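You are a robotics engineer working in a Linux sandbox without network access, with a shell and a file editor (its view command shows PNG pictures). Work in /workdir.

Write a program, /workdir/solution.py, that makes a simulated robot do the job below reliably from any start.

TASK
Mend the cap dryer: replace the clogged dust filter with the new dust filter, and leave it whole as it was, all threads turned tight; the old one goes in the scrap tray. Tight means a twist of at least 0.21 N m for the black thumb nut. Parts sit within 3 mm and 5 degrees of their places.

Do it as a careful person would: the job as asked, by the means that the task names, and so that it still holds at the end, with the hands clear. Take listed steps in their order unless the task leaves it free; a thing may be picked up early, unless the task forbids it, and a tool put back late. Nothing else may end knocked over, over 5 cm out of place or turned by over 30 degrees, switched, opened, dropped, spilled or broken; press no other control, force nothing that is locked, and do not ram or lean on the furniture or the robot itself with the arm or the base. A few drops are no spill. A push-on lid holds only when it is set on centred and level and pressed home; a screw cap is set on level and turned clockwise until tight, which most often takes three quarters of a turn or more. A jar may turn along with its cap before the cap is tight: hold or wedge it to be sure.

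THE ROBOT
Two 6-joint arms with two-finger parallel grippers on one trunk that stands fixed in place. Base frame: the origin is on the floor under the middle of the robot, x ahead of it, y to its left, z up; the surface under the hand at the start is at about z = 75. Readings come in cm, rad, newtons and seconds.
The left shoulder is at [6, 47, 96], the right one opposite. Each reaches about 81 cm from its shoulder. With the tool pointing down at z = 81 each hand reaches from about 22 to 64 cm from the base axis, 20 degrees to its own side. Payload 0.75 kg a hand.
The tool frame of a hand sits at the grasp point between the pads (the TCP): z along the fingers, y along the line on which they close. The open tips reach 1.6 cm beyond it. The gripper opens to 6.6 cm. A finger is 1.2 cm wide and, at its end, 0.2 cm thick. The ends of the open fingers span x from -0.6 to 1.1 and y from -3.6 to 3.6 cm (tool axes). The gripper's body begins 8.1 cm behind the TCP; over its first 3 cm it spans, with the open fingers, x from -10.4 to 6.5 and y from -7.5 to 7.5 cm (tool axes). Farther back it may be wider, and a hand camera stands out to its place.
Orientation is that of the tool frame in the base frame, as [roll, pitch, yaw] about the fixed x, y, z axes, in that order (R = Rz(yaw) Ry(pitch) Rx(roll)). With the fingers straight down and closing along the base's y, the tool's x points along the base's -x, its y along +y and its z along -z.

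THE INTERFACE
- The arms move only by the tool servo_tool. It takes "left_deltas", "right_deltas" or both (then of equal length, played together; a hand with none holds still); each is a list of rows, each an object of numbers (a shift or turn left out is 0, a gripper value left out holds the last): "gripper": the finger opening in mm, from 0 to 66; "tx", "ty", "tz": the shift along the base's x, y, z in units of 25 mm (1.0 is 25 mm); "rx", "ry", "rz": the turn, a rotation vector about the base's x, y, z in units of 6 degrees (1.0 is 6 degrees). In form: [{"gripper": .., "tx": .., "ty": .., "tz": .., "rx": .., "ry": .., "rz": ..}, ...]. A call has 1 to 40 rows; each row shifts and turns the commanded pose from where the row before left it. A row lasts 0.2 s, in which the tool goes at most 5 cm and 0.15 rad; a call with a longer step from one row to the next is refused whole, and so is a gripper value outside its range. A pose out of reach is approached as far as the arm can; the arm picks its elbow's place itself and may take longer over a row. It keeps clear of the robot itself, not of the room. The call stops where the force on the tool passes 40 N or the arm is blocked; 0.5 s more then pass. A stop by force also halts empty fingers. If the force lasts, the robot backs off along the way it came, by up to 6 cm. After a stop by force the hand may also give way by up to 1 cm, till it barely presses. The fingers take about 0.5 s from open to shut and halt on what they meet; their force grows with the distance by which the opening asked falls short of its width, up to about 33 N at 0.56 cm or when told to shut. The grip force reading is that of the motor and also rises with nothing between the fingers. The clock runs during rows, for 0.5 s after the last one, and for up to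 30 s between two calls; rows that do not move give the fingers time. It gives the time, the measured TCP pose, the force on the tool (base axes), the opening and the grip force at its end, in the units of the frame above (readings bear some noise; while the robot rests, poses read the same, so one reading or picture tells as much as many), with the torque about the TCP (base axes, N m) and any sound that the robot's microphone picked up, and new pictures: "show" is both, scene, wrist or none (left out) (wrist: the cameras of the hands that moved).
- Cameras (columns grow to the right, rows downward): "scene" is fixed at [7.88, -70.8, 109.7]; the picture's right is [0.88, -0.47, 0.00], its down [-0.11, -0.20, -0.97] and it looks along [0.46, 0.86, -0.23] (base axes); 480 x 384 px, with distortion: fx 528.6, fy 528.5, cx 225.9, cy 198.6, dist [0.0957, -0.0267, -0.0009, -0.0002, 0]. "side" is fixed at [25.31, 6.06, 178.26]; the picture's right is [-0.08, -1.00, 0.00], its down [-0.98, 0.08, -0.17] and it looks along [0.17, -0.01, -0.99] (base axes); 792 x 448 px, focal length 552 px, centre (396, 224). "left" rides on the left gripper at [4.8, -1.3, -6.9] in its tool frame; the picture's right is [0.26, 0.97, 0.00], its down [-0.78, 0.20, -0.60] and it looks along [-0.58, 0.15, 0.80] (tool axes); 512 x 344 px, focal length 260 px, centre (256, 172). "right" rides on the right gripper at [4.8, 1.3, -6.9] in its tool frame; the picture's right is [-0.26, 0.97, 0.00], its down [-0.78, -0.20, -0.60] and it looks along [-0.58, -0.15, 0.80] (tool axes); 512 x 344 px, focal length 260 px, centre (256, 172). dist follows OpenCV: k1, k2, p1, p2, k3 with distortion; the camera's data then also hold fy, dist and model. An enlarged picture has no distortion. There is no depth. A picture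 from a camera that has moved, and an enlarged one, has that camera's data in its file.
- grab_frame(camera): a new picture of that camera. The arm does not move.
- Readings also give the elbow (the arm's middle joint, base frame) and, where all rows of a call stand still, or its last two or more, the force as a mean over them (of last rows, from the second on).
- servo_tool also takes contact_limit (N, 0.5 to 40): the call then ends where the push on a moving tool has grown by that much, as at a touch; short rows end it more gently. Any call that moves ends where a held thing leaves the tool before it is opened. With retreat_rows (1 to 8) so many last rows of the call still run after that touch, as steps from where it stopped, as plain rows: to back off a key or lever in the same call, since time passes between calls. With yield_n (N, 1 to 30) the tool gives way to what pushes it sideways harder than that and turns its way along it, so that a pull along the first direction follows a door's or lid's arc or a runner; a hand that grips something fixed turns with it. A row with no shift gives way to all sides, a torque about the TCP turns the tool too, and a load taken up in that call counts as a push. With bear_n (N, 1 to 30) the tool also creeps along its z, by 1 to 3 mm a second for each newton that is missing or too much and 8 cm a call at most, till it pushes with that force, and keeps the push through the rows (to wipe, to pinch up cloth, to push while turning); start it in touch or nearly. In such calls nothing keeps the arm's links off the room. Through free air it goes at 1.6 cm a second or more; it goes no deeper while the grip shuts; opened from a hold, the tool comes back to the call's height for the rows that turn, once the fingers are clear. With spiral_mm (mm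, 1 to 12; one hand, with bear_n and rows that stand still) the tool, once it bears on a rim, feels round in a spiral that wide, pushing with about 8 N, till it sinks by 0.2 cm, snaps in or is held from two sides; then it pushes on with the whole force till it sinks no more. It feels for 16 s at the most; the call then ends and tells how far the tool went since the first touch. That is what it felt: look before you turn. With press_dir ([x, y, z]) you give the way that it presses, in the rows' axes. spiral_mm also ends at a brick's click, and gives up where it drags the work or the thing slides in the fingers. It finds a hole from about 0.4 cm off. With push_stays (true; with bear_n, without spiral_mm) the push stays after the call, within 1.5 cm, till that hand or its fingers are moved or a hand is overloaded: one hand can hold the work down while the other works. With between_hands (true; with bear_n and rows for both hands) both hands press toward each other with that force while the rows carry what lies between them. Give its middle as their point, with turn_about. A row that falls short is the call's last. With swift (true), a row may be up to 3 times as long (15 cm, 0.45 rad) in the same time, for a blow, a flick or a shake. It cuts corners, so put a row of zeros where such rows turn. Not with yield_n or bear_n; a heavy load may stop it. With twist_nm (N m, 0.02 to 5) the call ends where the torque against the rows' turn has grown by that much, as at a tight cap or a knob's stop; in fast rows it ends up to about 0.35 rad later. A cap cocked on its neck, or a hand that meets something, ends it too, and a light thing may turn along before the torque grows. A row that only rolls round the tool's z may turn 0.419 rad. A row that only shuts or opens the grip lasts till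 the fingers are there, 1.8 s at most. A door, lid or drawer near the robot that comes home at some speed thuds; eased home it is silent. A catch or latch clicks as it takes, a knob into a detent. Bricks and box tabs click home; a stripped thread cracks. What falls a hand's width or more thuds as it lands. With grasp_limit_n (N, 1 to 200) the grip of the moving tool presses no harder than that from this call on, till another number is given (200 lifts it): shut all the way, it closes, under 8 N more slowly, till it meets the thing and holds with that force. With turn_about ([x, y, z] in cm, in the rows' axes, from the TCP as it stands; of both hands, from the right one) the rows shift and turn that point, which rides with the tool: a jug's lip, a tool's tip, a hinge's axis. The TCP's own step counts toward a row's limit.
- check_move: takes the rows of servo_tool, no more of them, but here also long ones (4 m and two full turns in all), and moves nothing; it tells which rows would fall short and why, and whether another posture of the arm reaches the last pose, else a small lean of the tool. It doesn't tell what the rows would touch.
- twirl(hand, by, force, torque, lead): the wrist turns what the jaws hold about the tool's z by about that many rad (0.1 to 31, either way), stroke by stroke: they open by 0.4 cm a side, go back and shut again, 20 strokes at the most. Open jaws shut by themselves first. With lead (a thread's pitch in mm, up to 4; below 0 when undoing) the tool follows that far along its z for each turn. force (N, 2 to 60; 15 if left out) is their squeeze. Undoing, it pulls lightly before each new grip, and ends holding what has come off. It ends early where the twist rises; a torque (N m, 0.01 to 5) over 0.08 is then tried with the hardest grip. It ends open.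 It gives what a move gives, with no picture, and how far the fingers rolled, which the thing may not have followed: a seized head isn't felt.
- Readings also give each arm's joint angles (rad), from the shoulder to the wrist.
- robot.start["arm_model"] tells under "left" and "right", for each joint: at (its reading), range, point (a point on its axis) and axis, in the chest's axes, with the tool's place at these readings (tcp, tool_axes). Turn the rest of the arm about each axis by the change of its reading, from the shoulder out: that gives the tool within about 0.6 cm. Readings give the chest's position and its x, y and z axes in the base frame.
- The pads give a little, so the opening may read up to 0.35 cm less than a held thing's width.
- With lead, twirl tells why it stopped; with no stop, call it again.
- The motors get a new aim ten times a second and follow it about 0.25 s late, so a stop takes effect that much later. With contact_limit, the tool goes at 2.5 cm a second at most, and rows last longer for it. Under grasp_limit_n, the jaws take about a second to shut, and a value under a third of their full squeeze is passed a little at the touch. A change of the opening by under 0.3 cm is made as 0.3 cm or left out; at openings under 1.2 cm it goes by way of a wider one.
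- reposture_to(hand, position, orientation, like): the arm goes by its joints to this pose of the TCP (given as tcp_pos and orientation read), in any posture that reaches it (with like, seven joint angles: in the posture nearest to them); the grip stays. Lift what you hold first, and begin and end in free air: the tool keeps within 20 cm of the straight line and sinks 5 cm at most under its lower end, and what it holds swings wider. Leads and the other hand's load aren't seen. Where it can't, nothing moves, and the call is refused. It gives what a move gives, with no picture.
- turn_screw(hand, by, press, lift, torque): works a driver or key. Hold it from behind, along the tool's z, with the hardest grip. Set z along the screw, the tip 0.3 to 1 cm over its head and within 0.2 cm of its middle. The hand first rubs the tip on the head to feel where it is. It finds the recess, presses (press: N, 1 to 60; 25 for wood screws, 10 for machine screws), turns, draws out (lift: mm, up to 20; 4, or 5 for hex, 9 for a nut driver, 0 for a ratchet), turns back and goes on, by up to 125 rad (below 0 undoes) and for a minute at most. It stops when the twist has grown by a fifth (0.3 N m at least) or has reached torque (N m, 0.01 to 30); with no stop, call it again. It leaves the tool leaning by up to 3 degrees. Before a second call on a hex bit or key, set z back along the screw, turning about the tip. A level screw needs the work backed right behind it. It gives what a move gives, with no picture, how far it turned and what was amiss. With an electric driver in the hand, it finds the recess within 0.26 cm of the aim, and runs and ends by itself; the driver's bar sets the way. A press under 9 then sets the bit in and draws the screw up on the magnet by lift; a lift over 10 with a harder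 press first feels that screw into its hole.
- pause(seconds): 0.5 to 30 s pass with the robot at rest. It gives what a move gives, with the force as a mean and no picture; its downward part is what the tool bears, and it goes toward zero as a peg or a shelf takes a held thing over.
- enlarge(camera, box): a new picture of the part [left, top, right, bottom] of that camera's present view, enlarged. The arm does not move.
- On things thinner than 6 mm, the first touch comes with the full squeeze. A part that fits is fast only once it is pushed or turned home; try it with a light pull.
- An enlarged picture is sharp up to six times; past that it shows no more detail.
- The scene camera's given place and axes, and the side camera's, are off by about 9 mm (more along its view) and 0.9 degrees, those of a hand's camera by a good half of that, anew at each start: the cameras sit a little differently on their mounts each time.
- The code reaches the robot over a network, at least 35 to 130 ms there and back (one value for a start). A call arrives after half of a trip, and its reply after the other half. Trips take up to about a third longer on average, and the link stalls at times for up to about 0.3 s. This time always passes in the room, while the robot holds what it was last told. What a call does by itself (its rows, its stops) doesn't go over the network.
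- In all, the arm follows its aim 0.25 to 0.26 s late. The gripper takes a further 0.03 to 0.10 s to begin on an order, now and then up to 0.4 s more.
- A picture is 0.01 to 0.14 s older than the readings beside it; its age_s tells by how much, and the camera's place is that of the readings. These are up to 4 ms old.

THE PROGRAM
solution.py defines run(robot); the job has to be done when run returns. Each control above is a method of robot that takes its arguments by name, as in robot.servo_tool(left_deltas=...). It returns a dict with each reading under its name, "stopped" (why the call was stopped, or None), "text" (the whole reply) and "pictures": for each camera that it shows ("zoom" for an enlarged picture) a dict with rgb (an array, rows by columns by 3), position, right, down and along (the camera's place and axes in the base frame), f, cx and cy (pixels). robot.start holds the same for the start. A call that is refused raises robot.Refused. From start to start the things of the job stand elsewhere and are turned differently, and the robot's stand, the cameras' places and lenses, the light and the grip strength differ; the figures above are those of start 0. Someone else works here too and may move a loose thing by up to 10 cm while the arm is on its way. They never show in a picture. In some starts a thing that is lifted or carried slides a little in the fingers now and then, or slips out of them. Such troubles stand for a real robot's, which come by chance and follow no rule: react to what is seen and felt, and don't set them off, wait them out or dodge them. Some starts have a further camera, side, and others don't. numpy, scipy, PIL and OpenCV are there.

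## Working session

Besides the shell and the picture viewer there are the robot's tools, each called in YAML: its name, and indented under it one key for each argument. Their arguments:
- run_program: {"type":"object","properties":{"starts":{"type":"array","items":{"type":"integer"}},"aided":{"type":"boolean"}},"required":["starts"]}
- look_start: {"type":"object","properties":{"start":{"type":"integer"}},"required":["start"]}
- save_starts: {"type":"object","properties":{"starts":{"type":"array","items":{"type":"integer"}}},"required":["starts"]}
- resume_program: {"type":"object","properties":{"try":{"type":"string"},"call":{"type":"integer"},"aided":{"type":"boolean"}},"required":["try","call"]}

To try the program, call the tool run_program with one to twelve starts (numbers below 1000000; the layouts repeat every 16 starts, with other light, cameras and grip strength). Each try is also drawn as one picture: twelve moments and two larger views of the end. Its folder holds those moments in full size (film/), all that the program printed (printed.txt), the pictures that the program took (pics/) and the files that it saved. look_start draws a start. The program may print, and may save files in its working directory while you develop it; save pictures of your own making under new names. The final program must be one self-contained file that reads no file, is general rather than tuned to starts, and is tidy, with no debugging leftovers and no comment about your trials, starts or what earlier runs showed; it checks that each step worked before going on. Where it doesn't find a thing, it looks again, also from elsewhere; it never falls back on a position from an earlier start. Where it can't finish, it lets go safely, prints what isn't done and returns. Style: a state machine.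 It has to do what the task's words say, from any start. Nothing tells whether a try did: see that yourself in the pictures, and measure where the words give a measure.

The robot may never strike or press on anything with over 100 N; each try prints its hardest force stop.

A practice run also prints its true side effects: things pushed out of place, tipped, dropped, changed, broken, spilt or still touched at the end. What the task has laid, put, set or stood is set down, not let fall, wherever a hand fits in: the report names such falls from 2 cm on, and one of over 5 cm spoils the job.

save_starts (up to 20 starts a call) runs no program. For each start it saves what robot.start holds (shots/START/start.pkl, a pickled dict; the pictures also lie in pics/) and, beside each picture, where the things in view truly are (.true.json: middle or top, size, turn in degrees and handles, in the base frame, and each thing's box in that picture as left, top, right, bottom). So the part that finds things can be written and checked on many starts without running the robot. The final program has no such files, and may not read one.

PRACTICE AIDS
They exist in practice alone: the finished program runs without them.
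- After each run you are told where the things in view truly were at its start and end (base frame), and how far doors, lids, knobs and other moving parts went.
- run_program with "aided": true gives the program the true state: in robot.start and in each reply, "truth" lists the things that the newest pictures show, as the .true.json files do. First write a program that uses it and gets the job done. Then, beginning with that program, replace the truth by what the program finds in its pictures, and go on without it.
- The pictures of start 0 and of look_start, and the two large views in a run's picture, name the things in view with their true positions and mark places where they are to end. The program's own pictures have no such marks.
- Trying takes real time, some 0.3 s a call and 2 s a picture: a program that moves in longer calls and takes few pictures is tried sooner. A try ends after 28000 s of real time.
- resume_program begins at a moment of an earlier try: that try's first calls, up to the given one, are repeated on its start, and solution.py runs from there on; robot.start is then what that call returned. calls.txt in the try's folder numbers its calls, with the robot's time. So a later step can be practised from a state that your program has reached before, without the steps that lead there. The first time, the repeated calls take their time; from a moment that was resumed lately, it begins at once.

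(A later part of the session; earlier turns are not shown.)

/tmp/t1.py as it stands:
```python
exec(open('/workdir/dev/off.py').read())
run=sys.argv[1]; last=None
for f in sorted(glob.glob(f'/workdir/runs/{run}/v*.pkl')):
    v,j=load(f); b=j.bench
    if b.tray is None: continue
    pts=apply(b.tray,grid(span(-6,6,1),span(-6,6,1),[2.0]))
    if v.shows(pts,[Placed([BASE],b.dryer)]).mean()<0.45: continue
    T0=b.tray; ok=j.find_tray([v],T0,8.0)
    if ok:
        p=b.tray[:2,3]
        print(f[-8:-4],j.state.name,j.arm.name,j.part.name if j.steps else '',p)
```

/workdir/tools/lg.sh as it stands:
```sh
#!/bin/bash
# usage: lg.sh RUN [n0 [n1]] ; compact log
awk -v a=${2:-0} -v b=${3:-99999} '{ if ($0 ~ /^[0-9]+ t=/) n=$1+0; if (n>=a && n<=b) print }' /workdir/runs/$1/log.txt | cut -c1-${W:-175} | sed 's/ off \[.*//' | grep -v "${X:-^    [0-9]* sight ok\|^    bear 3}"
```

```bash
cd /workdir && cat src/j_job.py | sed -n 400,780p
```

```text
        inward = unit((arm.chain.shoulder - (bench.dryer @ part.seat)[:3, 3]) * (1, 1, 0))

        def at(height):
            return bench.dryer @ shift(z=height - part.seat[2, 3]) @ self.target @ inv(self.hold)

        def guide():
            return apply(self.hold, part.guide * UP)

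        def off():
            return apply(inv(bench.dryer @ part.seat) @ arm.T, guide()) - part.guide * UP

        def seen_off():
            self.belief.loosen(0.15, 0.015)
            self.sight_dryer(self.inspect_hold())
            return off()

        def seated(within):
            if norm(off()[:2]) > 0.7:
                raise Trouble("the %s has slid off its seat" % part.name)
            return off()[2] < within

        arm.go(at(part.clear), 1.0)
        arm.align(at(part.clear), 0.15, 2)
        arm.descend(at(part.entry + 0.7))
        self.sight_dryer(self.inspect_hold())
        arm.align(at(part.entry + 0.4), 0.2, 2)
        arm.steer(shift(*part.drift * inward) @ at(part.entry), guide(), 0.06)
        arm.press_down(3.0)
        self.belief.loosen(0.1, 0.01)
        sunk = min(0.5 * (part.entry - part.seat[2, 3]), 0.8)
        if isinstance(part, Nut):   # its height tells too little: it is on its stud if it sinks or can't slide
            before = seen_off()
            arm.press_down(4.0, spiral_mm=4)
            moved = seen_off() - before
            if moved[2] > -0.2 and norm(moved[:2]) > 0.3:
                raise Trouble("the %s slides about on its stud" % part.name)
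        elif not seated(sunk):
            arm.press_down(4.0, spiral_mm=4)
        if not seated(0.3):
            arm.press_down(3.0)
        if not seated(sunk):
            raise Trouble("the %s doesn't find its seat" % part.name)
        for _ in range(3 if part is bench.cage else 0):   # its pin has play in the hood
            if norm(seen_off()[:2]) < 0.07:
                break
            arm.steer(at(part.entry), guide(), 0.05, 3)
        return State.RELEASE

    def let_go(self):
        arm, part = self.arm, self.part
        arm.grip(part.gape)
        arm.go(shift(z=part.top - part.grip + 1.0) @ arm.T, 0.5)

    def release(self):
        part, arm = self.part, self.arm
        part.site, part.pose = self.site, arm.T @ self.hold
        self.let_go()
        arm.go(self.planner.above(arm, arm.T, 2.0, part.gape), 1.5)
        view = arm.look()
        if part.site is not Site.DRYER:
            self.observe(1.5, view)
            if part.site is Site.TRAY:
                self.find_tray([view], self.bench.tray, 12.0)
                part.site = self.bench.site_at(part.pose)
        elif not (self.sight_dryer(view, 1.5, but=part) and self.find_on_seat(view, part)):
            raise Trouble("the %s doesn't show on its seat" % part.name)
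        elif part.site is Site.ASTRAY:
            part.leeway += 0.03
            self.note("the %s doesn't sit right" % part.name)
        return State.CHOOSE

    # ------------------------------------------------------------ states: the nuts

    def stroke_pose(self, roll=0.0, rise=0.0):
        """The tool round the nut, rolled from mid-stroke and raised by so much."""
        return shift(z=rise) @ self.bench.pose_of(self.part) @ self.stroke @ spin("z", roll)

    def straddle(self):
        """Bring the open fingers round the nut."""
        arm, self.stroke = self.planner.strokes(self.part, self.arm)
        self.use(arm)
        self.travel(self.planner.above(arm, self.stroke_pose(), 4.0, NUT_GAPE), NUT_GAPE)
        self.observe(3.0)
        arm.go(self.planner.above(arm, self.stroke_pose(), 1.8, NUT_GAPE), 1.0)
        self.observe(1.0)
        arm.align(self.stroke_pose(rise=1.3), 0.2, 2)
        arm.descend(self.stroke_pose(rise=0.2))
        self.part.wound, self.stops, self.anchor, self.droop = False, 0, None, 0.2
        self.home = self.bench.dryer @ inv(self.creep)

    def see_nut(self):
        """Look where the strokes have left the dryer, and how high the nut stands on its stud."""
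        nut, bench, view = self.part, self.bench, self.arm.look()
        self.belief.loosen(0.2, 0.02)
        seen = self.sight_dryer(view, 1.2, but=nut)
        spread = spread_of(0.12, 0.12, 0.15, 0.01, 0.01, 0.01)
        fit = locate(view, nut.solids, bench.pose_of(nut), spread, bench.screens(nut))[0]
        if not (seen and fit.holds(0.4, 15)):
            raise Trouble("the %s doesn't show on its stud" % nut.name)
        nut.seen_at((inv(bench.dryer) @ fit.T)[2, 3])
        self.creep = inv(self.home) @ bench.dryer

    def centre_on_nut(self, roll, play=0.0):
        """Stand round the nut, and give that pose. Within play the hand keeps to its first place.

        The strokes draw the nut onto the hand's axis, so a hand that always followed would walk off with the dryer.
        """
        for _ in range(2):
            self.see_nut()
            tool = self.stroke_pose(roll)
            self.anchor = self.stroke_pose() if self.anchor is None else self.anchor
            back = (self.anchor - self.stroke_pose())[:2, 3]
            tool = shift(*back * min(1.0, play / max(norm(back), 0.01))) @ tool
            miss = self.arm.miss(tool)
            if not play or norm(miss[:3]) > 0.3 or norm(miss[3:]) > 0.05:
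                self.arm.align(tool, 0.1, 3)
            if norm(miss[3:]) < 0.2:
                break
        return tool

    def wind(self, sweep, count=4, force=LIGHT_GRIP, play=0.4, keep_hold=False):
        """Give the nut some strokes, clockwise if sweep is positive. Gives whether they all ran."""
        nut, tool = self.part, self.centre_on_nut(-sweep / 2, play)
        aim = shift(z=self.droop - 0.25 * keep_hold) @ tool
        stopped = self.arm.strokes(aim, count, sweep, NUT_GAPE, force, keep_hold)
        nut.wound, self.stops = True, self.stops + 1 if stopped else 0
        if self.stops > 2:
            raise Trouble(stopped)
        if stopped:
            self.arm.grip(NUT_GAPE)
        if sweep < 0 or not stopped:   # in doubt the nut counts as looser
            nut.turns_out -= count * sweep / SWEEP / 8
        if not (stopped or keep_hold):
            self.droop = np.clip(self.droop + 0.5 * self.arm.miss(tool)[2], -0.2, 0.6)
        return not stopped

    def leave_nut(self):
        self.see_nut()
        self.arm.align(self.stroke_pose(), 0.2, 1)
        self.arm.go(self.stroke_pose(rise=1.5), 0.5)

    def way_home(self):
        return ((self.home - self.bench.dryer) @ self.part.seat)[:3, 3] * (1, 1, 0)

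    def has_crept(self):
        """Whether the nut's end of the dryer is far from home, while the nut is fit to draw it by."""
        nut = self.part
        holds = nut.turns_out > 0.5 and (nut.turns_out < 4.0 or nut.rise < 0.28)
        return norm(self.way_home()) > 2.0 and holds and self.hauls < 3

    def haul_back(self):
        nut, arm = self.part, self.arm
        self.hauls += 1
        for _ in range(4):
            tool, way = self.centre_on_nut(0.0), self.way_home()
            # a little upwards, as a dryer that is pressed down takes its board along
            goal = shift(*unit(way) * min(norm(way) - 0.3, 1.6) + 0.5 * UP) @ tool
            if norm(way) < 1.1 or not np.isfinite(arm.chain.strain(arm.chain.solve(goal))):
                break
            arm.grip(0.0, 2 * LIGHT_GRIP)
            start = arm.T
            arm.pull(goal, 3)
            arm.feel_slack()
            arm.go(shift(z=(start - arm.T)[2, 3]) @ arm.T, 0.5)
            arm.grip(NUT_GAPE)
            self.belief.dragged(nut.seat[0, 3], (arm.T - start)[:3, 3] * (1, 1, 0))
        self.leave_nut()
        return State.CHOOSE

    def unscrew(self):
        nut = self.part
        self.straddle()
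        if nut.rise < 0.1 or nut.tight:
            self.wind(-SWEEP / 2, 3, FIRM_GRIP, 0.0)
        nut.tight, start = False, nut.turns_out
        while nut.turns_out < Nut.thread_turns - (0.9 if nut.rise > 0.35 else -2.0):
            if nut.turns_out > start + 3 and nut.rise < 0.12:
                nut.turns_out, nut.tight = 0.0, True
                raise Trouble("the %s doesn't turn" % nut.name)
            self.wind(-SWEEP)
            if self.has_crept():
                return State.HAUL_BACK
        return State.DRAW_OFF

    def draw_off(self):
        """One more stroke, and a try to lift the nut: once it is loose, a new grip could knock it off its stud."""
        nut, arm, bench = self.part, self.arm, self.bench
        if nut.turns_out > Nut.thread_turns + 5:
            nut.turns_out = Nut.thread_turns - 1.0
            raise Trouble("the %s doesn't come off" % nut.name)
        if not self.wind(-SWEEP, 1, play=0.3, keep_hold=True):
            return State.DRAW_OFF
        if arm.miss(self.stroke_pose(-SWEEP / 2))[2] < -0.45:   # it would slip out of so high a grip
            return self.swing_back()
        arm.grip(0.0, 2 * LIGHT_GRIP)
        if abs(arm.opening - nut.width) > 0.45:
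            raise Trouble("the fingers missed the %s" % nut.name)
        start, self.hold = arm.T, inv(arm.T) @ bench.pose_of(nut)
        if not self.comes_off():
            return self.swing_back()
        nut.lies_at(Site.HAND, bench.pose_of(nut))
        self.site, self.taker = Site.BOARD, arm
        arm.grip(0.0)
        arm.go(shift(z=bench.lift_from(nut, nut.pose, Site.DRYER)) @ start, 0.5)
        self.inspect_hold()
        return State.CARRY

    def swing_back(self):
        self.arm.play([STILL] + [self.arm.roll(SWEEP / 2)] * 2, NUT_GAPE)
        return State.DRAW_OFF

    def comes_off(self):
        """Lift the held nut a little. If it is caught on its stud, lower it again."""
        arm, start = self.arm, self.arm.T
        self.belief.loosen(0.2, 0.02)
        for rise in (1.2, 2.3):
            arm.pull(shift(z=rise) @ start, 2)
            if self.dryer_hangs():
                arm.feel_slack()
                arm.go(start, 0.5)
                return False
        return True

    def dryer_hangs(self):
        """Whether the lifted nut has taken its end of the dryer along."""
        nut, dryer, view = self.part, self.bench.dryer, self.arm.look()
        solids, others = self.bench.dryer_model(but=nut)
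        others = [other for other in others if other.solids is not nut.solids]
        others.append(Placed(nut.solids, self.arm.T @ self.hold))
        far, rise = -math.copysign(BASE.half[0], nut.seat[0, 3]), (others[-1].T - dryer @ nut.seat)[2, 3]
        spread = self.belief.prediction(self.arm)[1] + spread_of(0.3, 0.3, 0.1, 0.01, 0.01, 0.03)
        tilts = spin("y", np.array([0.0, 0.5, 0.9]) * rise / (far - nut.seat[0, 3]))
        fit = max((locate(view, solids, T, spread, others)[0] for T in dryer @ shift(far) @ tilts @ shift(-far)),
                  key=lambda fit: fit.merit)
        if not fit.holds(0.4) or self.arm.force[2] < -10.0:
            return self.arm.force[2] < -7.0
        return ((fit.T - dryer) @ nut.seat)[2, 3] > 0.45 * rise

    def screw(self):
        nut = self.part
        self.straddle()
        if not nut.threaded:
            nut.threaded = True
            for count in (1, 3):
                self.wind(SWEEP, count, play=0.0)
        while nut.turns_out > 0.5:
            if nut.rise > Nut.pitch * nut.turns_out + 0.35:
                return self.start_nut_anew()
            if self.has_crept():
                return State.HAUL_BACK
            if not self.wind(SWEEP) and nut.turns_out < 1:
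                break
        return State.TIGHTEN

    def start_nut_anew(self):
        nut = self.part
        self.note("the %s doesn't run down its stud" % nut.name)
        nut.turns_out, nut.tight = min(nut.rise / Nut.pitch, Nut.thread_turns) - 1.0, True
        self.steps.insert(0, (nut, Site.BOARD))
        self.leave_nut()
        return State.CHOOSE

    def wrench(self):
        """Grip the nut hard and turn it in small steps till it is tight.

        Gives the highest twist of the first steps: in the later ones, the leaning fingers strain against the stud.
        """
        arm = self.arm
        self.centre_on_nut(-SWEEP / 2)
        arm.play([arm.roll(0.06)] * 2)
        friction, twists = max(arm.twist, 0.03), [0.0]
        arm.grip(0.0)
        while len(twists) < 14 and twists[-1] < TIGHT_AIM and arm.opening > Nut.width - 0.15:
            if arm.play([arm.roll(0.05)]):
                break
            twists.append(arm.twist - friction)
        arm.grip(NUT_GAPE)
        return max(twists[:9])

    def tighten(self):
        """Wrench the nut till it has twice proved tight; strokes on a tight nut would drag the dryer along."""
        nut, twists, before = self.part, [0.0], self.bench.dryer
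        for _ in range(16):
            twists.append(self.wrench())
            if sorted(twists)[-2] > TIGHT + 0.07 or abs(twist_between(before, self.bench.dryer)[5]) > 0.12:
                break
            if twists[-1] < 0.08 and nut.rise > 0.25:
                self.wind(SWEEP)
        self.see_nut()
        if nut.rise > 0.35:
            return self.start_nut_anew()
        self.leave_nut()
        if max(twists) < TIGHT + 0.03:
            raise Trouble("the %s isn't tight yet" % nut.name)
        nut.tight = True
        return State.CHOOSE

    # ------------------------------------------------------------ states: when something has gone wrong

    def recover(self):
        part, arm = self.part, self.arm
        if self.bench.board is None:
            return State.SURVEY
        if part.site is Site.HAND:
            part.pose = arm.T @ self.hold
            if abs(arm.opening - part.width) < 0.45:
                return State.BACK_OFF
            part.site = Site.ASTRAY
        arm.grip(max(arm.opening, part.gape))
        arm.move(self.planner.above(arm, arm.T, part.top - part.grip + 2.0, part.gape), 0.5)
        return State.SEARCH

    def back_off(self):
        """Raise the held part for another try. Now and then it is put on the board first, to be gripped anew."""
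        part, arm, bench, start = self.part, self.arm, self.bench, self.arm.T
        off = (part.pose - bench.dryer @ part.seat)[:3, 3]
        if isinstance(part, Nut) and norm(off[:2]) < 1.5 and off[2] < 1.0 and not self.comes_off():
            self.site = Site.DRYER
            return State.RELEASE
        rise = bench.lift_from(part, part.pose, Site.DRYER) if norm(off[:2]) < 1.5 else 1.5
        arm.go(shift(z=min(rise, max(1.0, BOARD_TOP + part.clear - part.pose[2, 3]))) @ start, 0.5)
        if self.troubles % 3 == 0:
            self.site = Site.BOARD
        self.inspect_hold()
        return State.CARRY

    def search(self):
        part, bench, used = self.part, self.bench, []
        last = bench.pose_of(part)
        for k, (x, y, height, radius) in enumerate(SEARCHES):
            spot = shift(x, y) @ last
            if bench.margin_at(spot[:3, 3]) < -4.0:
                continue
            height = max(height, last[2, 3] - BOARD_TOP + part.top + 14)
            view = self.look_from_above(spot[:2, 3], height, used if k < 3 else [], either_arm=True)
            seen = self.sight_dryer(view, 11.0, wrap(HALF_ROUND, math.pi), but=part)
            self.find_bulky_parts(view)
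            if seen and part.site in (Site.DRYER, Site.ASTRAY) and self.find_on_seat(view, part, (0.0, 1.5)):
                return State.CHOOSE
            for level in () if part.threaded and k < 2 else (BOARD_TOP, BOARD_TOP + BASE_TOP):
                fit = self.find_loose(view, part, levelled(spot, level), radius)
                if fit:
                    self.find_tray([view], bench.tray, 12.0)
                    part.lies_at(bench.site_at(fit.T), fit.T)
                    return State.CHOOSE
        self.last_trouble = "the %s can't be found" % part.name
        return State.GIVE_UP

    def give_up(self):
        left = ["%s to the %s" % (part.name, site.name.lower()) for part, site in self.steps]
        print("Stopped, because %s. Not done: %s." % (self.last_trouble, "; ".join(left)))
        try:
            if self.part.site is Site.HAND:
                self.site, self.taker = Site.BOARD, self.arm
                self.carry()
                self.arm.descend(shift(z=0.8) @ self.target @ inv(self.hold))
        except (Trouble, self.robot.Refused):
            pass
        try:
            if self.part.site is Site.HAND:
                for _ in range(3):
                    self.arm.press_down(2.0)
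                self.part.site, self.part.pose = Site.ASTRAY, self.arm.T @ self.hold
            self.let_go()
            self.rest()
        except (Trouble, self.robot.Refused):
            pass
        return State.END

    def finish(self):
        print("The new dust filter is in, the dryer is whole with both nuts tight, and the old filter is in the tray.")
        try:
            self.rest()
        except (Trouble, self.robot.Refused):
            pass
        return State.END


def run(robot):
    Job(robot).run()
```

```bash
cd /workdir && grep -n "^[0-9]* t=" runs/048_start177/log.txt | cut -c1-110 | awk 'NR>0' | tail -130 | awk '{printf "%s %s %s %s | ", $1,$4,$5,$6} END {print ""}'; timeout 500 python3 /tmp/t1.py 048_start177
```

```text
102:284 DRAW_OFF second thumb | 107:300 CARRY second thumb | 108:309 SET_DOWN second thumb | 113:314 RELEASE second thumb | 115:319 CHOOSE second thumb | 116:319 CHOOSE air hood | 117:319 LOOK_ROUND air hood | 118:319 PLAN air hood | 119:319 APPROACH air hood | 122:326 GRASP air hood | 124:334 LIFT air hood | 126:339 CARRY air hood | 127:348 SET_DOWN air hood | 132:353 RELEASE air hood | 134:358 CHOOSE air hood | 135:358 CHOOSE filter guard | 136:358 LOOK_ROUND filter guard | 140:361 PLAN filter guard | 141:361 APPROACH filter guard | 144:367 GRASP filter guard | 146:375 LIFT filter guard | 148:379 CARRY filter guard | 149:387 SET_DOWN filter guard | 154:392 RELEASE filter guard | 156:397 CHOOSE filter guard | 157:397 CHOOSE charcoal filter | 158:397 LOOK_ROUND charcoal filter | 162:401 PLAN charcoal filter | 163:401 APPROACH charcoal filter | 166:408 GRASP charcoal filter | 168:417 LIFT charcoal filter | 170:422 CARRY charcoal filter | 171:430 SET_DOWN charcoal filter | 176:435 RELEASE charcoal filter | 178:440 CHOOSE charcoal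 filter | 179:440 CHOOSE clogged dust | 180:440 LOOK_ROUND clogged dust | 184:444 PLAN clogged dust | 185:444 APPROACH clogged dust | 188:451 GRASP clogged dust | 190:460 LIFT clogged dust | 192:464 CARRY clogged dust | 193:473 SET_DOWN clogged dust | 198:478 RELEASE clogged dust | 200:483 CHOOSE clogged dust | 201:483 LOOK_ROUND clogged dust | 205:487 PLAN clogged dust | 206:488 APPROACH clogged dust | 209:495 GRASP clogged dust | 211:504 LIFT clogged dust | 213:509 CARRY clogged dust | 214:516 SET_DOWN clogged dust | 220:524 RELEASE clogged dust | 222:529 CHOOSE clogged dust | 223:529 CHOOSE new dust | 224:529 LOOK_ROUND new dust | 228:533 PLAN new dust | 229:534 APPROACH new dust | 232:541 GRASP new dust | 234:550 LIFT new dust | 236:554 CARRY new dust | 237:554 PEEK new dust | 240:559 SEAT new dust | 251:574 RELEASE new dust | 254:579 CHOOSE new dust | 255:579 CHOOSE charcoal filter | 256:579 LOOK_ROUND charcoal filter | 260:583 PLAN charcoal filter | 261:583 APPROACH charcoal filter | 264:590 GRASP charcoal filter | 266:598 LIFT charcoal filter | 268:602 CARRY charcoal filter | 269:602 PEEK charcoal filter | 272:607 SEAT charcoal filter | 281:622 RELEASE charcoal filter | 284:627 CHOOSE charcoal filter | 285:627 CHOOSE filter guard | 286:627 LOOK_ROUND filter guard | 290:631 PLAN filter guard | 291:631 APPROACH filter guard | 294:638 GRASP filter guard | 296:644 LIFT filter guard | 298:648 CARRY filter guard | 299:648 PEEK filter guard | 302:654 SEAT filter guard | 310:663 RELEASE filter guard | 313:668 CHOOSE filter guard | 314:668 CHOOSE air hood | 315:668 LOOK_ROUND air hood | 316:668 PLAN air hood | 317:668 APPROACH air hood | 320:675 GRASP air hood | 322:683 LIFT air hood | 324:687 CARRY air hood | 325:687 PEEK air hood | 328:694 SEAT air hood | 336:706 RELEASE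 air hood | 339:711 CHOOSE air hood | 340:711 CHOOSE second thumb | 341:711 LOOK_ROUND second thumb | 342:711 PLAN second thumb | 343:711 APPROACH second thumb | 346:719 GRASP second thumb | 348:726 LIFT second thumb | 350:731 CARRY second thumb | 351:731 PEEK second thumb | 354:738 SEAT second thumb | 368:755 RELEASE second thumb | 371:760 CHOOSE second thumb | 372:760 SCREW second thumb | 389:818 TIGHTEN second thumb | 393:869 CHOOSE second thumb | 394:869 CHOOSE first thumb | 395:869 LOOK_ROUND first thumb | 396:869 PLAN first thumb | 397:869 APPROACH first thumb | 400:878 GRASP first thumb | 402:887 LIFT first thumb | 404:891 CARRY first thumb | 405:891 PEEK first thumb | 408:897 SEAT first thumb | 421:916 RECOVER first thumb | 422:916 BACK_OFF first thumb | 424:919 CARRY first thumb | 425:919 PEEK first thumb | 432:937 SEAT first thumb | 447:955 RELEASE first thumb | 449:960 RECOVER first thumb | 450:962 SEARCH first thumb | 544:1027 GIVE_UP first thumb | 
0176 DRAW_OFF left first thumb nut [ 51.2 -21.8]
0518 SET_DOWN right clogged dust filter [ 50.8 -24.2]
0522 SET_DOWN right clogged dust filter [ 51.2 -24.2]
0529 RELEASE right clogged dust filter [ 50.8 -24.2]
0533 LOOK_ROUND right new dust filter [ 50.8 -24.2]
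```

```bash
cd /workdir && X="bear 3" W=200 tools/lg.sh 048_start177 886 962
```

```text
887 t=1707 real=2009 LIFT first thumb nut 
    891 inspect_hold 0.99/67 [-0.03 -0.08 -0.  ] [-0.4  0.1  0. ] at [27.67 20.08 78.41] tilt 0.6 0.3s
891 t=1710 real=2013 CARRY first thumb nut 
891 t=1710 real=2013 PEEK first thumb nut 
    897 inspect_hold 0.97/66 [ 0.   -0.   -0.01] [-0.1 -0.1 -0. ] at [39.63 12.38 86.43] tilt 0.4 0.3s
    897 sight ok 0.69/148 tool rel [0.21 0.03 0.04] [ 0.4 -0.1  0.3] dryer [46.43 12.79 75.95] 96.4
897 t=1722 real=2030 SEAT first thumb nut 
    903 inspect_hold 0.99/67 [-0.    0.01  0.01] [ 0.3  0.  -0. ] at [46.58  3.78 83.23] tilt 0.2 0.3s
    903 sight FAILED 0.23/18 tool rel [0. 0. 0.] [0. 0. 0.] dryer [46.43 12.79 75.95] 96.4
    steer [0.75 0.73 0.26] [-0.5 -0.7  1.5] -> [ 0.02  0.09 -0.07] [-1.1 -1.   0. ] 5
    pressed [ 0.02  0.03 -0.02] [ 0. -0.  0.] part in dryer [-8.06  0.16  7.25] F [-7.5 -5.1  5.4] 2.2s
    913 inspect_hold 0.99/67 [0. 0. 0.] [ 0. -0. -0.] at [47.18  4.77 83.2 ] tilt 1.5 0.3s
    913 sight FAILED 0.05/4 tool rel [0. 0. 0.] [0. 0. 0.] dryer [46.43 12.79 75.95] 96.4
    ! call 914 stopped in row 8 (left hand): it sank and bears again, or is held from two sides; the commanded pose is now the measured one []
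    bear 4.0 4 t: 1748.1
    pressed [ 2.75  3.38 -1.38] [0.3 3.  5.9] part in dryer [-4.99 -2.83  5.88] F [-2.9  1.8  0.9] 5.4s
    916 inspect_hold 0.99/67 [ 0.01 -0.01 -0.01] [-0.1 -0.1  0. ] at [49.8   8.14 81.85] tilt 4.2 0.3s
    916 sight FAILED 0.00/0 tool rel [0. 0. 0.] [0. 0. 0.] dryer [46.43 12.79 75.95] 96.4
916 t=1749 real=2069 RECOVER first thumb nut !!!!!! the first thumb nut has slid off its seat
916 t=1749 real=2069 BACK_OFF first thumb nut 
    919 inspect_hold 0.97/66 [-0.  0.  0.] [ 0.1  0.  -0. ] at [49.65  8.26 82.94] tilt 5.3 0.3s
919 t=1751 real=2073 CARRY first thumb nut 
919 t=1751 real=2073 PEEK first thumb nut 
    922 inspect_hold 0.99/66 [-0. -0. -0.] [ 0.   0.1 -0. ] at [44.92  1.89 86.51] tilt 0.5 0.3s
    922 sight FAILED 0.24/30 tool rel [0. 0. 0.] [0. 0. 0.] dryer [46.43 12.79 75.95] 96.4
    928 inspect_hold 1.00/67 [-0.  0. -0.] [0. 0. 0.] at [36.36  4.75 86.33] tilt 0.2 0.3s
    928 sight FAILED 0.20/13 tool rel [0. 0. 0.] [0. 0. 0.] dryer [46.43 12.79 75.95] 96.4
    937 inspect_hold 1.00/69 [-0.01  0.01  0.01] [0. 0. 0.] at [55.14 12.46 86.29] tilt 0.1 0.3s
    937 sight ok 0.52/14 tool rel [ 0.72 -2.26  0.83] [-3.3  0.7  3.9] dryer [45.84 12.77 75.94] 94.1
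937 t=1784 real=2122 SEAT first thumb nut 
    941 inspect_hold 0.97/66 [ 0.01 -0.01 -0.01] [-0.1 -0.  -0. ] at [46.44  4.67 84.22] tilt 0.7 0.3s
    941 sight FAILED 0.24/19 tool rel [0. 0. 0.] [0. 0. 0.] dryer [45.84 12.77 75.94] 94.1
    steer [-0.29  0.32 -0.13] [ 0.2  0.1 -0.2] -> [-0.03  0.03 -0.07] [-0.7 -0.6  0.3] 4
    pressed [ 0.22 -0.16 -2.13] [-0.6 -0.6  0.7] part in dryer [-8.23 -0.1   5.13] F [-3.2  3.6  6.1] 6.4s
    952 inspect_hold 0.96/65 [ 0. -0. -0.] [0. 0. 0.] at [46.54  4.56 81.07] tilt 0.1 0.2s
    952 sight FAILED 0.30/27 tool rel [0. 0. 0.] [0. 0. 0.] dryer [45.84 12.77 75.94] 94.1
    ! call 953 stopped in row 8 (left hand): it sank and bears again, or is held from two sides; the commanded pose is now the measured one []
    bear 4.0 4 t: 1818.5
    pressed [-0.65 -0.31 -1.65] [-0.  0. -0.] part in dryer [-8.5   0.56  3.48] F [ 2.2 -2.6  1.6] 13.7s
    955 inspect_hold 0.86/59 [-0.02  0.02  0.02] [0.3 0.3 0. ] at [45.86  4.26 79.45] tilt 0.5 0.3s
    955 sight FAILED 0.23/29 tool rel [0. 0. 0.] [0. 0. 0.] dryer [45.84 12.77 75.94] 94.1
955 t=1819 real=2156 RELEASE first thumb nut 
    960 sight FAILED 0.22/15 tool rel [0. 0. 0.] [0. 0. 0.] dryer [45.84 12.77 75.94] 94.1
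960 t=1824 real=2165 RECOVER first thumb nut !!!!!! the first thumb nut doesn't show on its seat
962 t=1829 real=2167 SEARCH first thumb nut 
    967 sight FAILED 0.20/26 tool rel [0. 0. 0.] [0. 0. 0.] dryer [45.84 12.77 75.94] 94.1
    967 find_loose 0.05/7 [-1.19  1.03 -0.15] [ 0.2  0.4 -1.5] at [29.22  9.14 75.65] tilt 0.4 0.7s
    967 find_loose 0.61/239 [ 9.1  -7.93  0.18] [-0.3 -1.6 -5.4] at [39.51  0.17 75.98] tilt 1.6 1.8s
    967 find_loose 0.43/20 [-8.47 -6.7   0.09] [-0.2  0.  -0. ] at [37.96 -2.11 75.89] tilt 0.2 0.3s
    967 find_loose 0.37/20 [-7.19 -4.68 -0.03] [-0.1 -0.1  0. ] at [39.23 -0.08 81.27] tilt 0.2 0.5s
    972 sight FAILED 0.17/41 tool rel [0. 0. 0.] [0. 0. 0.] dryer [45.84 12.77 75.94] 94.1
    972 find_loose 0.07/7 [-1.37  1.31 -0.03] [ 0.  -0.1  0.5] at [29.04  9.42 75.77] tilt 0.1 0.6s
    972 find_loose 0.76/220 [10.17 -7.06  0.18] [-0.6 -2.9 -2.4] at [40.57  1.05 75.98] tilt 2.9 1.3s
    972 find_loose 0.44/18 [-8.81 -4.63  0.06] [-0.  0. -0.] at [37.61 -0.03 75.86] tilt 0.0 0.4s
    972 find_loose 0.67/24 [11.49 10.41  0.08] [ 0.1 -0.2 -0. ] at [57.92 15.   81.38] tilt 0.2 0.7s
    975 sight FAILED 0.21/40 tool rel [0. 0. 0.] [0. 0. 0.] dryer [45.84 12.77 75.94] 94.1
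    975 find_loose 0.05/10 [-1.43  0.7  -0.13] [ 0.1  0.  -2.2] at [28.98  8.81 75.67] tilt 0.1 0.9s
    975 find_loose 0.76/179 [10.71 -7.72  0.26] [ 0.  -1.3 -3. ] at [41.12  0.38 76.06] tilt 1.3 1.8s
    975 find_loose 0.52/22 [-3.63 -6.59  0.02] [ 0.  -0.1  0. ] at [42.8  -2.   75.82] tilt 0.1 0.6s
    975 find_loose 0.60/25 [ 25.87 -22.37  -0.09] [0. 0. 0.] at [ 72.29 -17.78  81.21] tilt 0.0 0.8s
    979 sight FAILED 0.35/28 tool rel [0. 0. 0.] [0. 0. 0.] dryer [45.84 12.77 75.94] 94.1
    979 find_loose 0.00/0 [0. 0. 0.] [0. 0. 0.] at [30.41  8.1  75.8 ] tilt 0.0 0.3s
    979 find_loose 0.74/60 [ 9.24 -7.64  0.04] [-1.  -0.3 -3.4] at [39.65  0.47 75.84] tilt 1.1 0.9s
    979 find_loose 0.40/17 [-3.99 -2.1  -0.01] [-0.1 -0.1 -0. ] at [56.43  2.49 75.79] tilt 0.1 0.4s
    979 find_loose 0.54/27 [-3.22 -1.14  0.01] [ 0.1 -0.  -0. ] at [57.2   3.45 81.31] tilt 0.1 0.4s
    984 sight ok 0.90/200 tool rel [-2.27  9.79 -1.68] [ 2.6  0.6 25.6] dryer [52.86 15.15 75.94] 69.7
    984 find_loose 0.22/14 [-1.73  1.23  0.15] [-0.1 -0.5 -0.3] at [28.68  9.33 75.95] tilt 0.5 0.6s
    984 find_loose 0.63/80 [ 6.99 -4.4  -0.04] [-0.8 -0.6 13. ] at [37.4   3.7  75.76] tilt 1.0 1.2s
    984 <genexpr> 0.00/0 [0. 0. 0.] [0. 0. 0.] at [50.02  7.46 82.56] tilt 0.0 0.0s
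    984 <genexpr> 0.00/0 [0. 0. 0.] [0. 0. 0.] at [50.02  7.46 84.06] tilt 0.0 0.0s
    984 find_loose 1.00/1 [ 5.03  7.12 -0.01] [ 0. -0. -0.] at [58.45 23.83 75.79] tilt 0.0 0.1s
    984 find_loose 0.67/12 [ 2.79  4.93 -0.05] [-0.   0.1  0. ] at [56.21 21.65 81.25] tilt 0.1 0.2s
    989 sight ok 0.91/67 tool rel [ 0.   -0.07  0.37] [-0.4  0.2 -0.2] dryer [53.05 15.13 75.92] 70.3
    989 find_loose 0.80/163 [-0.05 -0.43  0.17] [-1.6 -1.4 -0.9] at [37.35  3.27 75.97] tilt 2.2 0.6s
    989 <genexpr> 0.36/16 [-0.48  0.75  0.  ] [ 0.1 -0.1 -0. ] at [49.81  8.16 82.55] tilt 0.1 0.4s
    989 <genexpr> 0.26/10 [-0.52  0.6   0.03] [0.2 0.  0. ] at [49.76  8.01 84.07] tilt 0.2 0.3s
    989 find_loose 0.35/12 [ 2.95 -9.76  0.  ] [ 0. -0. -0.] at [42.37  6.96 75.8 ] tilt 0.0 0.5s
    989 find_loose 0.55/21 [ 2.34 -6.76  0.  ] [ 0.2 -0.  -0. ] at [41.76  9.96 81.3 ] tilt 0.2 0.6s
    992 sight FAILED 0.00/0 tool rel [0. 0. 0.] [0. 0. 0.] dryer [53.05 15.13 75.92] 70.3
    992 find_loose 0.83/343 [-0.36  0.11 -0.15] [-1.9 -0.4  0. ] at [36.99  3.38 75.65] tilt 1.9 0.9s
    992 find_loose 0.81/26 [ 9.32  2.64 -0.05] [ 0.3 -0.1 -0. ] at [41.75  7.23 75.75] tilt 0.3 0.5s
    992 find_loose 0.35/16 [ 2.54 -3.55  0.05] [ 0.  0. -0.] at [34.97  1.04 81.35] tilt 0.0 0.6s
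    995 sight ok 1.00/24 tool rel [ 0.19 -0.42  0.16] [-0.2 -0.5 -0.1] dryer [52.96 15.26 75.92] 69.9
    995 find_loose 0.85/238 [ 0.32  0.39 -0.37] [-1.2 -0.9 -0.7] at [37.31  3.77 75.43] tilt 1.5 0.8s
    995 <genexpr> 0.29/4 [-0.73 -0.46 -0.53] [ 0.5 -1.1  0. ] at [49.41  7.11 82.02] tilt 1.2 0.2s
    995 <genexpr> 0.00/0 [0. 0. 0.] [0. 0. 0.] at [50.13  7.56 84.04] tilt 0.0 0.2s
    995 find_loose 0.36/13 [-4.49  5.46 -0.  ] [-0.  0.  0.] at [34.93 -2.08 75.8 ] tilt 0.0 0.5s
    995 find_loose 0.43/12 [-1.6  10.46 -0.04] [ 0.1 -0.   0. ] at [37.83  2.92 81.26] tilt 0.1 0.6s
    998 sight ok 0.84/57 tool rel [-0.32  0.14 -0.07] [ 0.3  0.4 -0.6] dryer [52.94 15.25 75.94] 69.8
    998 find_loose 0.78/69 [ 0.01 -0.26 -0.12] [-0.5 -0.1  0.6] at [37.31  3.51 75.68] tilt 0.5 0.9s
    998 <genexpr> 0.44/21 [-0.8  -0.1  -0.36] [ 0.4 -1.4 -0. ] at [49.31  7.46 82.19] tilt 1.4 0.3s
    998 <genexpr> 0.47/23 [-1.37 -0.06 -0.66] [ 0.3 -2.   0. ] at [48.74  7.5  83.4 ] tilt 2.1 0.3s
    998 find_loose 1.00/2 [-9.96 11.39  0.  ] [ 0. -0. -0.] at [43.47  3.85 75.8 ] tilt 0.0 0.5s
    998 find_loose 0.62/26 [11.53 -4.07 -0.02] [ 0.  0. -0.] at [ 64.95 -11.6   81.28] tilt 0.0 0.5s
    1003 sight ok 0.82/154 tool rel [-0.33  0.28  0.29] [ 0.4 -0.   0.8] dryer [52.65 15.26 75.95] 69.2
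    1003 find_loose 0.82/18 [-0.3   0.42 -0.07] [-0.6 -0.4  1.3] at [37.02  3.93 75.73] tilt 0.7 0.7s
    1003 find_loose 0.82/18 [-0.3   0.42 -0.07] [-0.6 -0.4  1.3] at [37.02  3.93 75.73] tilt 0.7 1.3s
    1003 <genexpr> 0.00/0 [0. 0. 0.] [0. 0. 0.] at [49.75  7.59 82.57] tilt 0.0 0.0s
    1003 <genexpr> 0.00/0 [0. 0. 0.] [0. 0. 0.] at [49.75  7.59 84.07] tilt 0.0 0.0s
    1003 find_loose 0.35/12 [-3.07 -3.74 -0.01] [ 0.1 -0.   0. ] at [57.36 25.1  75.79] tilt 0.1 0.5s
    1003 find_loose 0.73/11 [-4.02 -6.71 -0.01] [ 0.1  0.  -0. ] at [56.41 22.13 81.29] tilt 0.1 0.5s
    1006 sight ok 0.84/52 tool rel [ 0.02 -0.14  0.07] [-0.1 -0.1  0.1] dryer [52.66 15.19 75.95] 69.2
    1006 find_loose 0.71/15 [-0.4   0.23 -0.04] [-0.6 -0.8 -2.9] at [36.91  3.73 75.76] tilt 1.0 0.6s
    1006 find_loose 0.71/15 [-0.4   0.23 -0.04] [-0.6 -0.8 -2.9] at [36.91  3.73 75.76] tilt 1.0 1.3s
    1006 <genexpr> 0.00/0 [0. 0. 0.] [0. 0. 0.] at [49.75  7.53 82.57] tilt 0.0 0.0s
    1006 <genexpr> 0.00/0 [0. 0. 0.] [0. 0. 0.] at [49.75  7.53 84.07] tilt 0.0 0.0s
    1006 find_loose 0.29/2 [11.21 -9.46 -0.04] [-0.1  0.   0. ] at [57.63 23.13 75.76] tilt 0.1 0.5s
    1006 find_loose 0.71/5 [ 8.24 -8.93 -0.05] [-0. -0. -0.] at [54.67 23.66 81.25] tilt 0.0 0.6s
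    1009 sight ok 1.00/36 tool rel [ 0.03 -0.13  0.12] [-0.2 -0.3 -0.2] dryer [52.63 15.17 75.96] 69.2
    1009 find_loose 0.84/56 [-0.61  0.03  0.14] [ 0.3 -0.1 -0.1] at [36.7   3.53 75.94] tilt 0.3 0.5s
    1009 find_loose 0.84/56 [-0.61  0.03  0.14] [ 0.3 -0.1 -0.1] at [36.7   3.53 75.94] tilt 0.3 1.2s
    1009 <genexpr> 0.00/0 [0. 0. 0.] [0. 0. 0.] at [49.71  7.51 82.58] tilt 0.0 0.1s
    1009 <genexpr> 0.00/0 [0. 0. 0.] [0. 0. 0.] at [49.71  7.51 84.08] tilt 0.0 0.1s
    1009 find_loose 0.29/12 [-11.88  -0.79  -0.03] [-0.1 -0.  -0. ] at [20.55 28.05 75.77] tilt 0.1 0.5s
    1009 find_loose 0.31/13 [ 10.89 -11.99   0.01] [0.1 0.2 0. ] at [43.32 16.85 81.31] tilt 0.2 0.5s
    1012 sight FAILED 0.00/0 tool rel [0. 0. 0.] [0. 0. 0.] dryer [52.63 15.17 75.96] 69.2
    1012 find_loose 0.91/80 [-0.86  0.26  0.02] [-0.9  0.4 -1.1] at [36.46  3.76 75.82] tilt 1.0 0.8s
    1012 find_loose 0.32/11 [  9.77 -10.11  -0.  ] [ 0.1  0.1 -0. ] at [31.94  8.48 75.8 ] tilt 0.2 0.5s
    1012 find_loose 0.54/7 [ 9.11 -8.07 -0.01] [ 0. -0.  0.] at [31.29 10.52 81.29] tilt 0.0 0.6s
    1015 sight FAILED 0.00/0 tool rel [0. 0. 0.] [0. 0. 0.] dryer [52.63 15.17 75.96] 69.2
    1015 find_loose 0.91/94 [-0.07  0.17 -0.13] [-0.7 -0.2  0.1] at [36.38  3.93 75.67] tilt 0.7 0.8s
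    1015 find_loose 0.48/21 [-2.55 -0.46 -0.01] [-0.  -0.1  0. ] at [19.63 -9.87 75.79] tilt 0.1 0.5s
    1015 find_loose 0.60/12 [8.75 7.08 0.01] [-0.   0.1  0. ] at [30.93 -2.33 81.31] tilt 0.1 0.5s
    1019 sight FAILED 0.00/0 tool rel [0. 0. 0.] [0. 0. 0.] dryer [52.63 15.17 75.96] 69.2
    1019 find_loose 1.00/7 [-0.41  0.05 -0.06] [ 0.2 -0.  -0. ] at [35.97  3.98 75.74] tilt 0.2 0.4s
    1019 find_loose 1.00/7 [-0.41  0.05 -0.06] [ 0.2 -0.  -0. ] at [35.97  3.98 75.74] tilt 0.2 1.0s
    1019 find_loose 0.00/0 [-2.22 10.59  0.  ] [0. 0. 0.] at [30.21 -9.07 75.8 ] tilt 0.0 0.4s
    1019 find_loose 0.67/2 [-10.35  -2.58  -0.  ] [-0. -0. -0.] at [ 22.08 -22.24  81.3 ] tilt 0.0 0.5s
    1022 sight FAILED 0.00/0 tool rel [0. 0. 0.] [0. 0. 0.] dryer [52.63 15.17 75.96] 69.2
    1022 find_loose 0.95/18 [-0.22 -0.25 -0.1 ] [ 0.2 -0.2 -1.4] at [36.16  3.69 75.7 ] tilt 0.3 0.6s
    1022 find_loose 0.95/18 [-0.22 -0.25 -0.1 ] [ 0.2 -0.2 -1.4] at [36.16  3.69 75.7 ] tilt 0.3 1.7s
    1022 find_loose 0.52/22 [12.23 -7.21  0.03] [0.2 0.2 0. ] at [ 58.65 -30.62  75.83] tilt 0.3 0.5s
    1022 find_loose 0.38/15 [ 8.68 -5.78  0.1 ] [0.2 0.2 0. ] at [ 55.1  -29.19  81.4 ] tilt 0.2 0.6s
    1027 sight FAILED 0.90/9 tool rel [0. 0. 0.] [0. 0. 0.] dryer [52.63 15.17 75.96] 69.2
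    1027 find_loose 0.89/25 [-0.43  0.08  0.01] [ 0.1  0.4 -0.7] at [35.95  4.02 75.81] tilt 0.4 0.6s
    1027 find_loose 0.89/25 [-0.43  0.08  0.01] [ 0.1  0.4 -0.7] at [35.95  4.02 75.81] tilt 0.4 1.4s
    1027 find_loose 0.51/22 [ -3.55 -10.77  -0.08] [ 0.1 -0.  -0. ] at [ 56.87 -30.43  75.72] tilt 0.1 0.5s
    1027 find_loose 0.49/25 [ 7.12  0.41 -0.06] [ 0. -0.  0.] at [ 67.54 -19.24  81.24] tilt 0.1 0.5s
```

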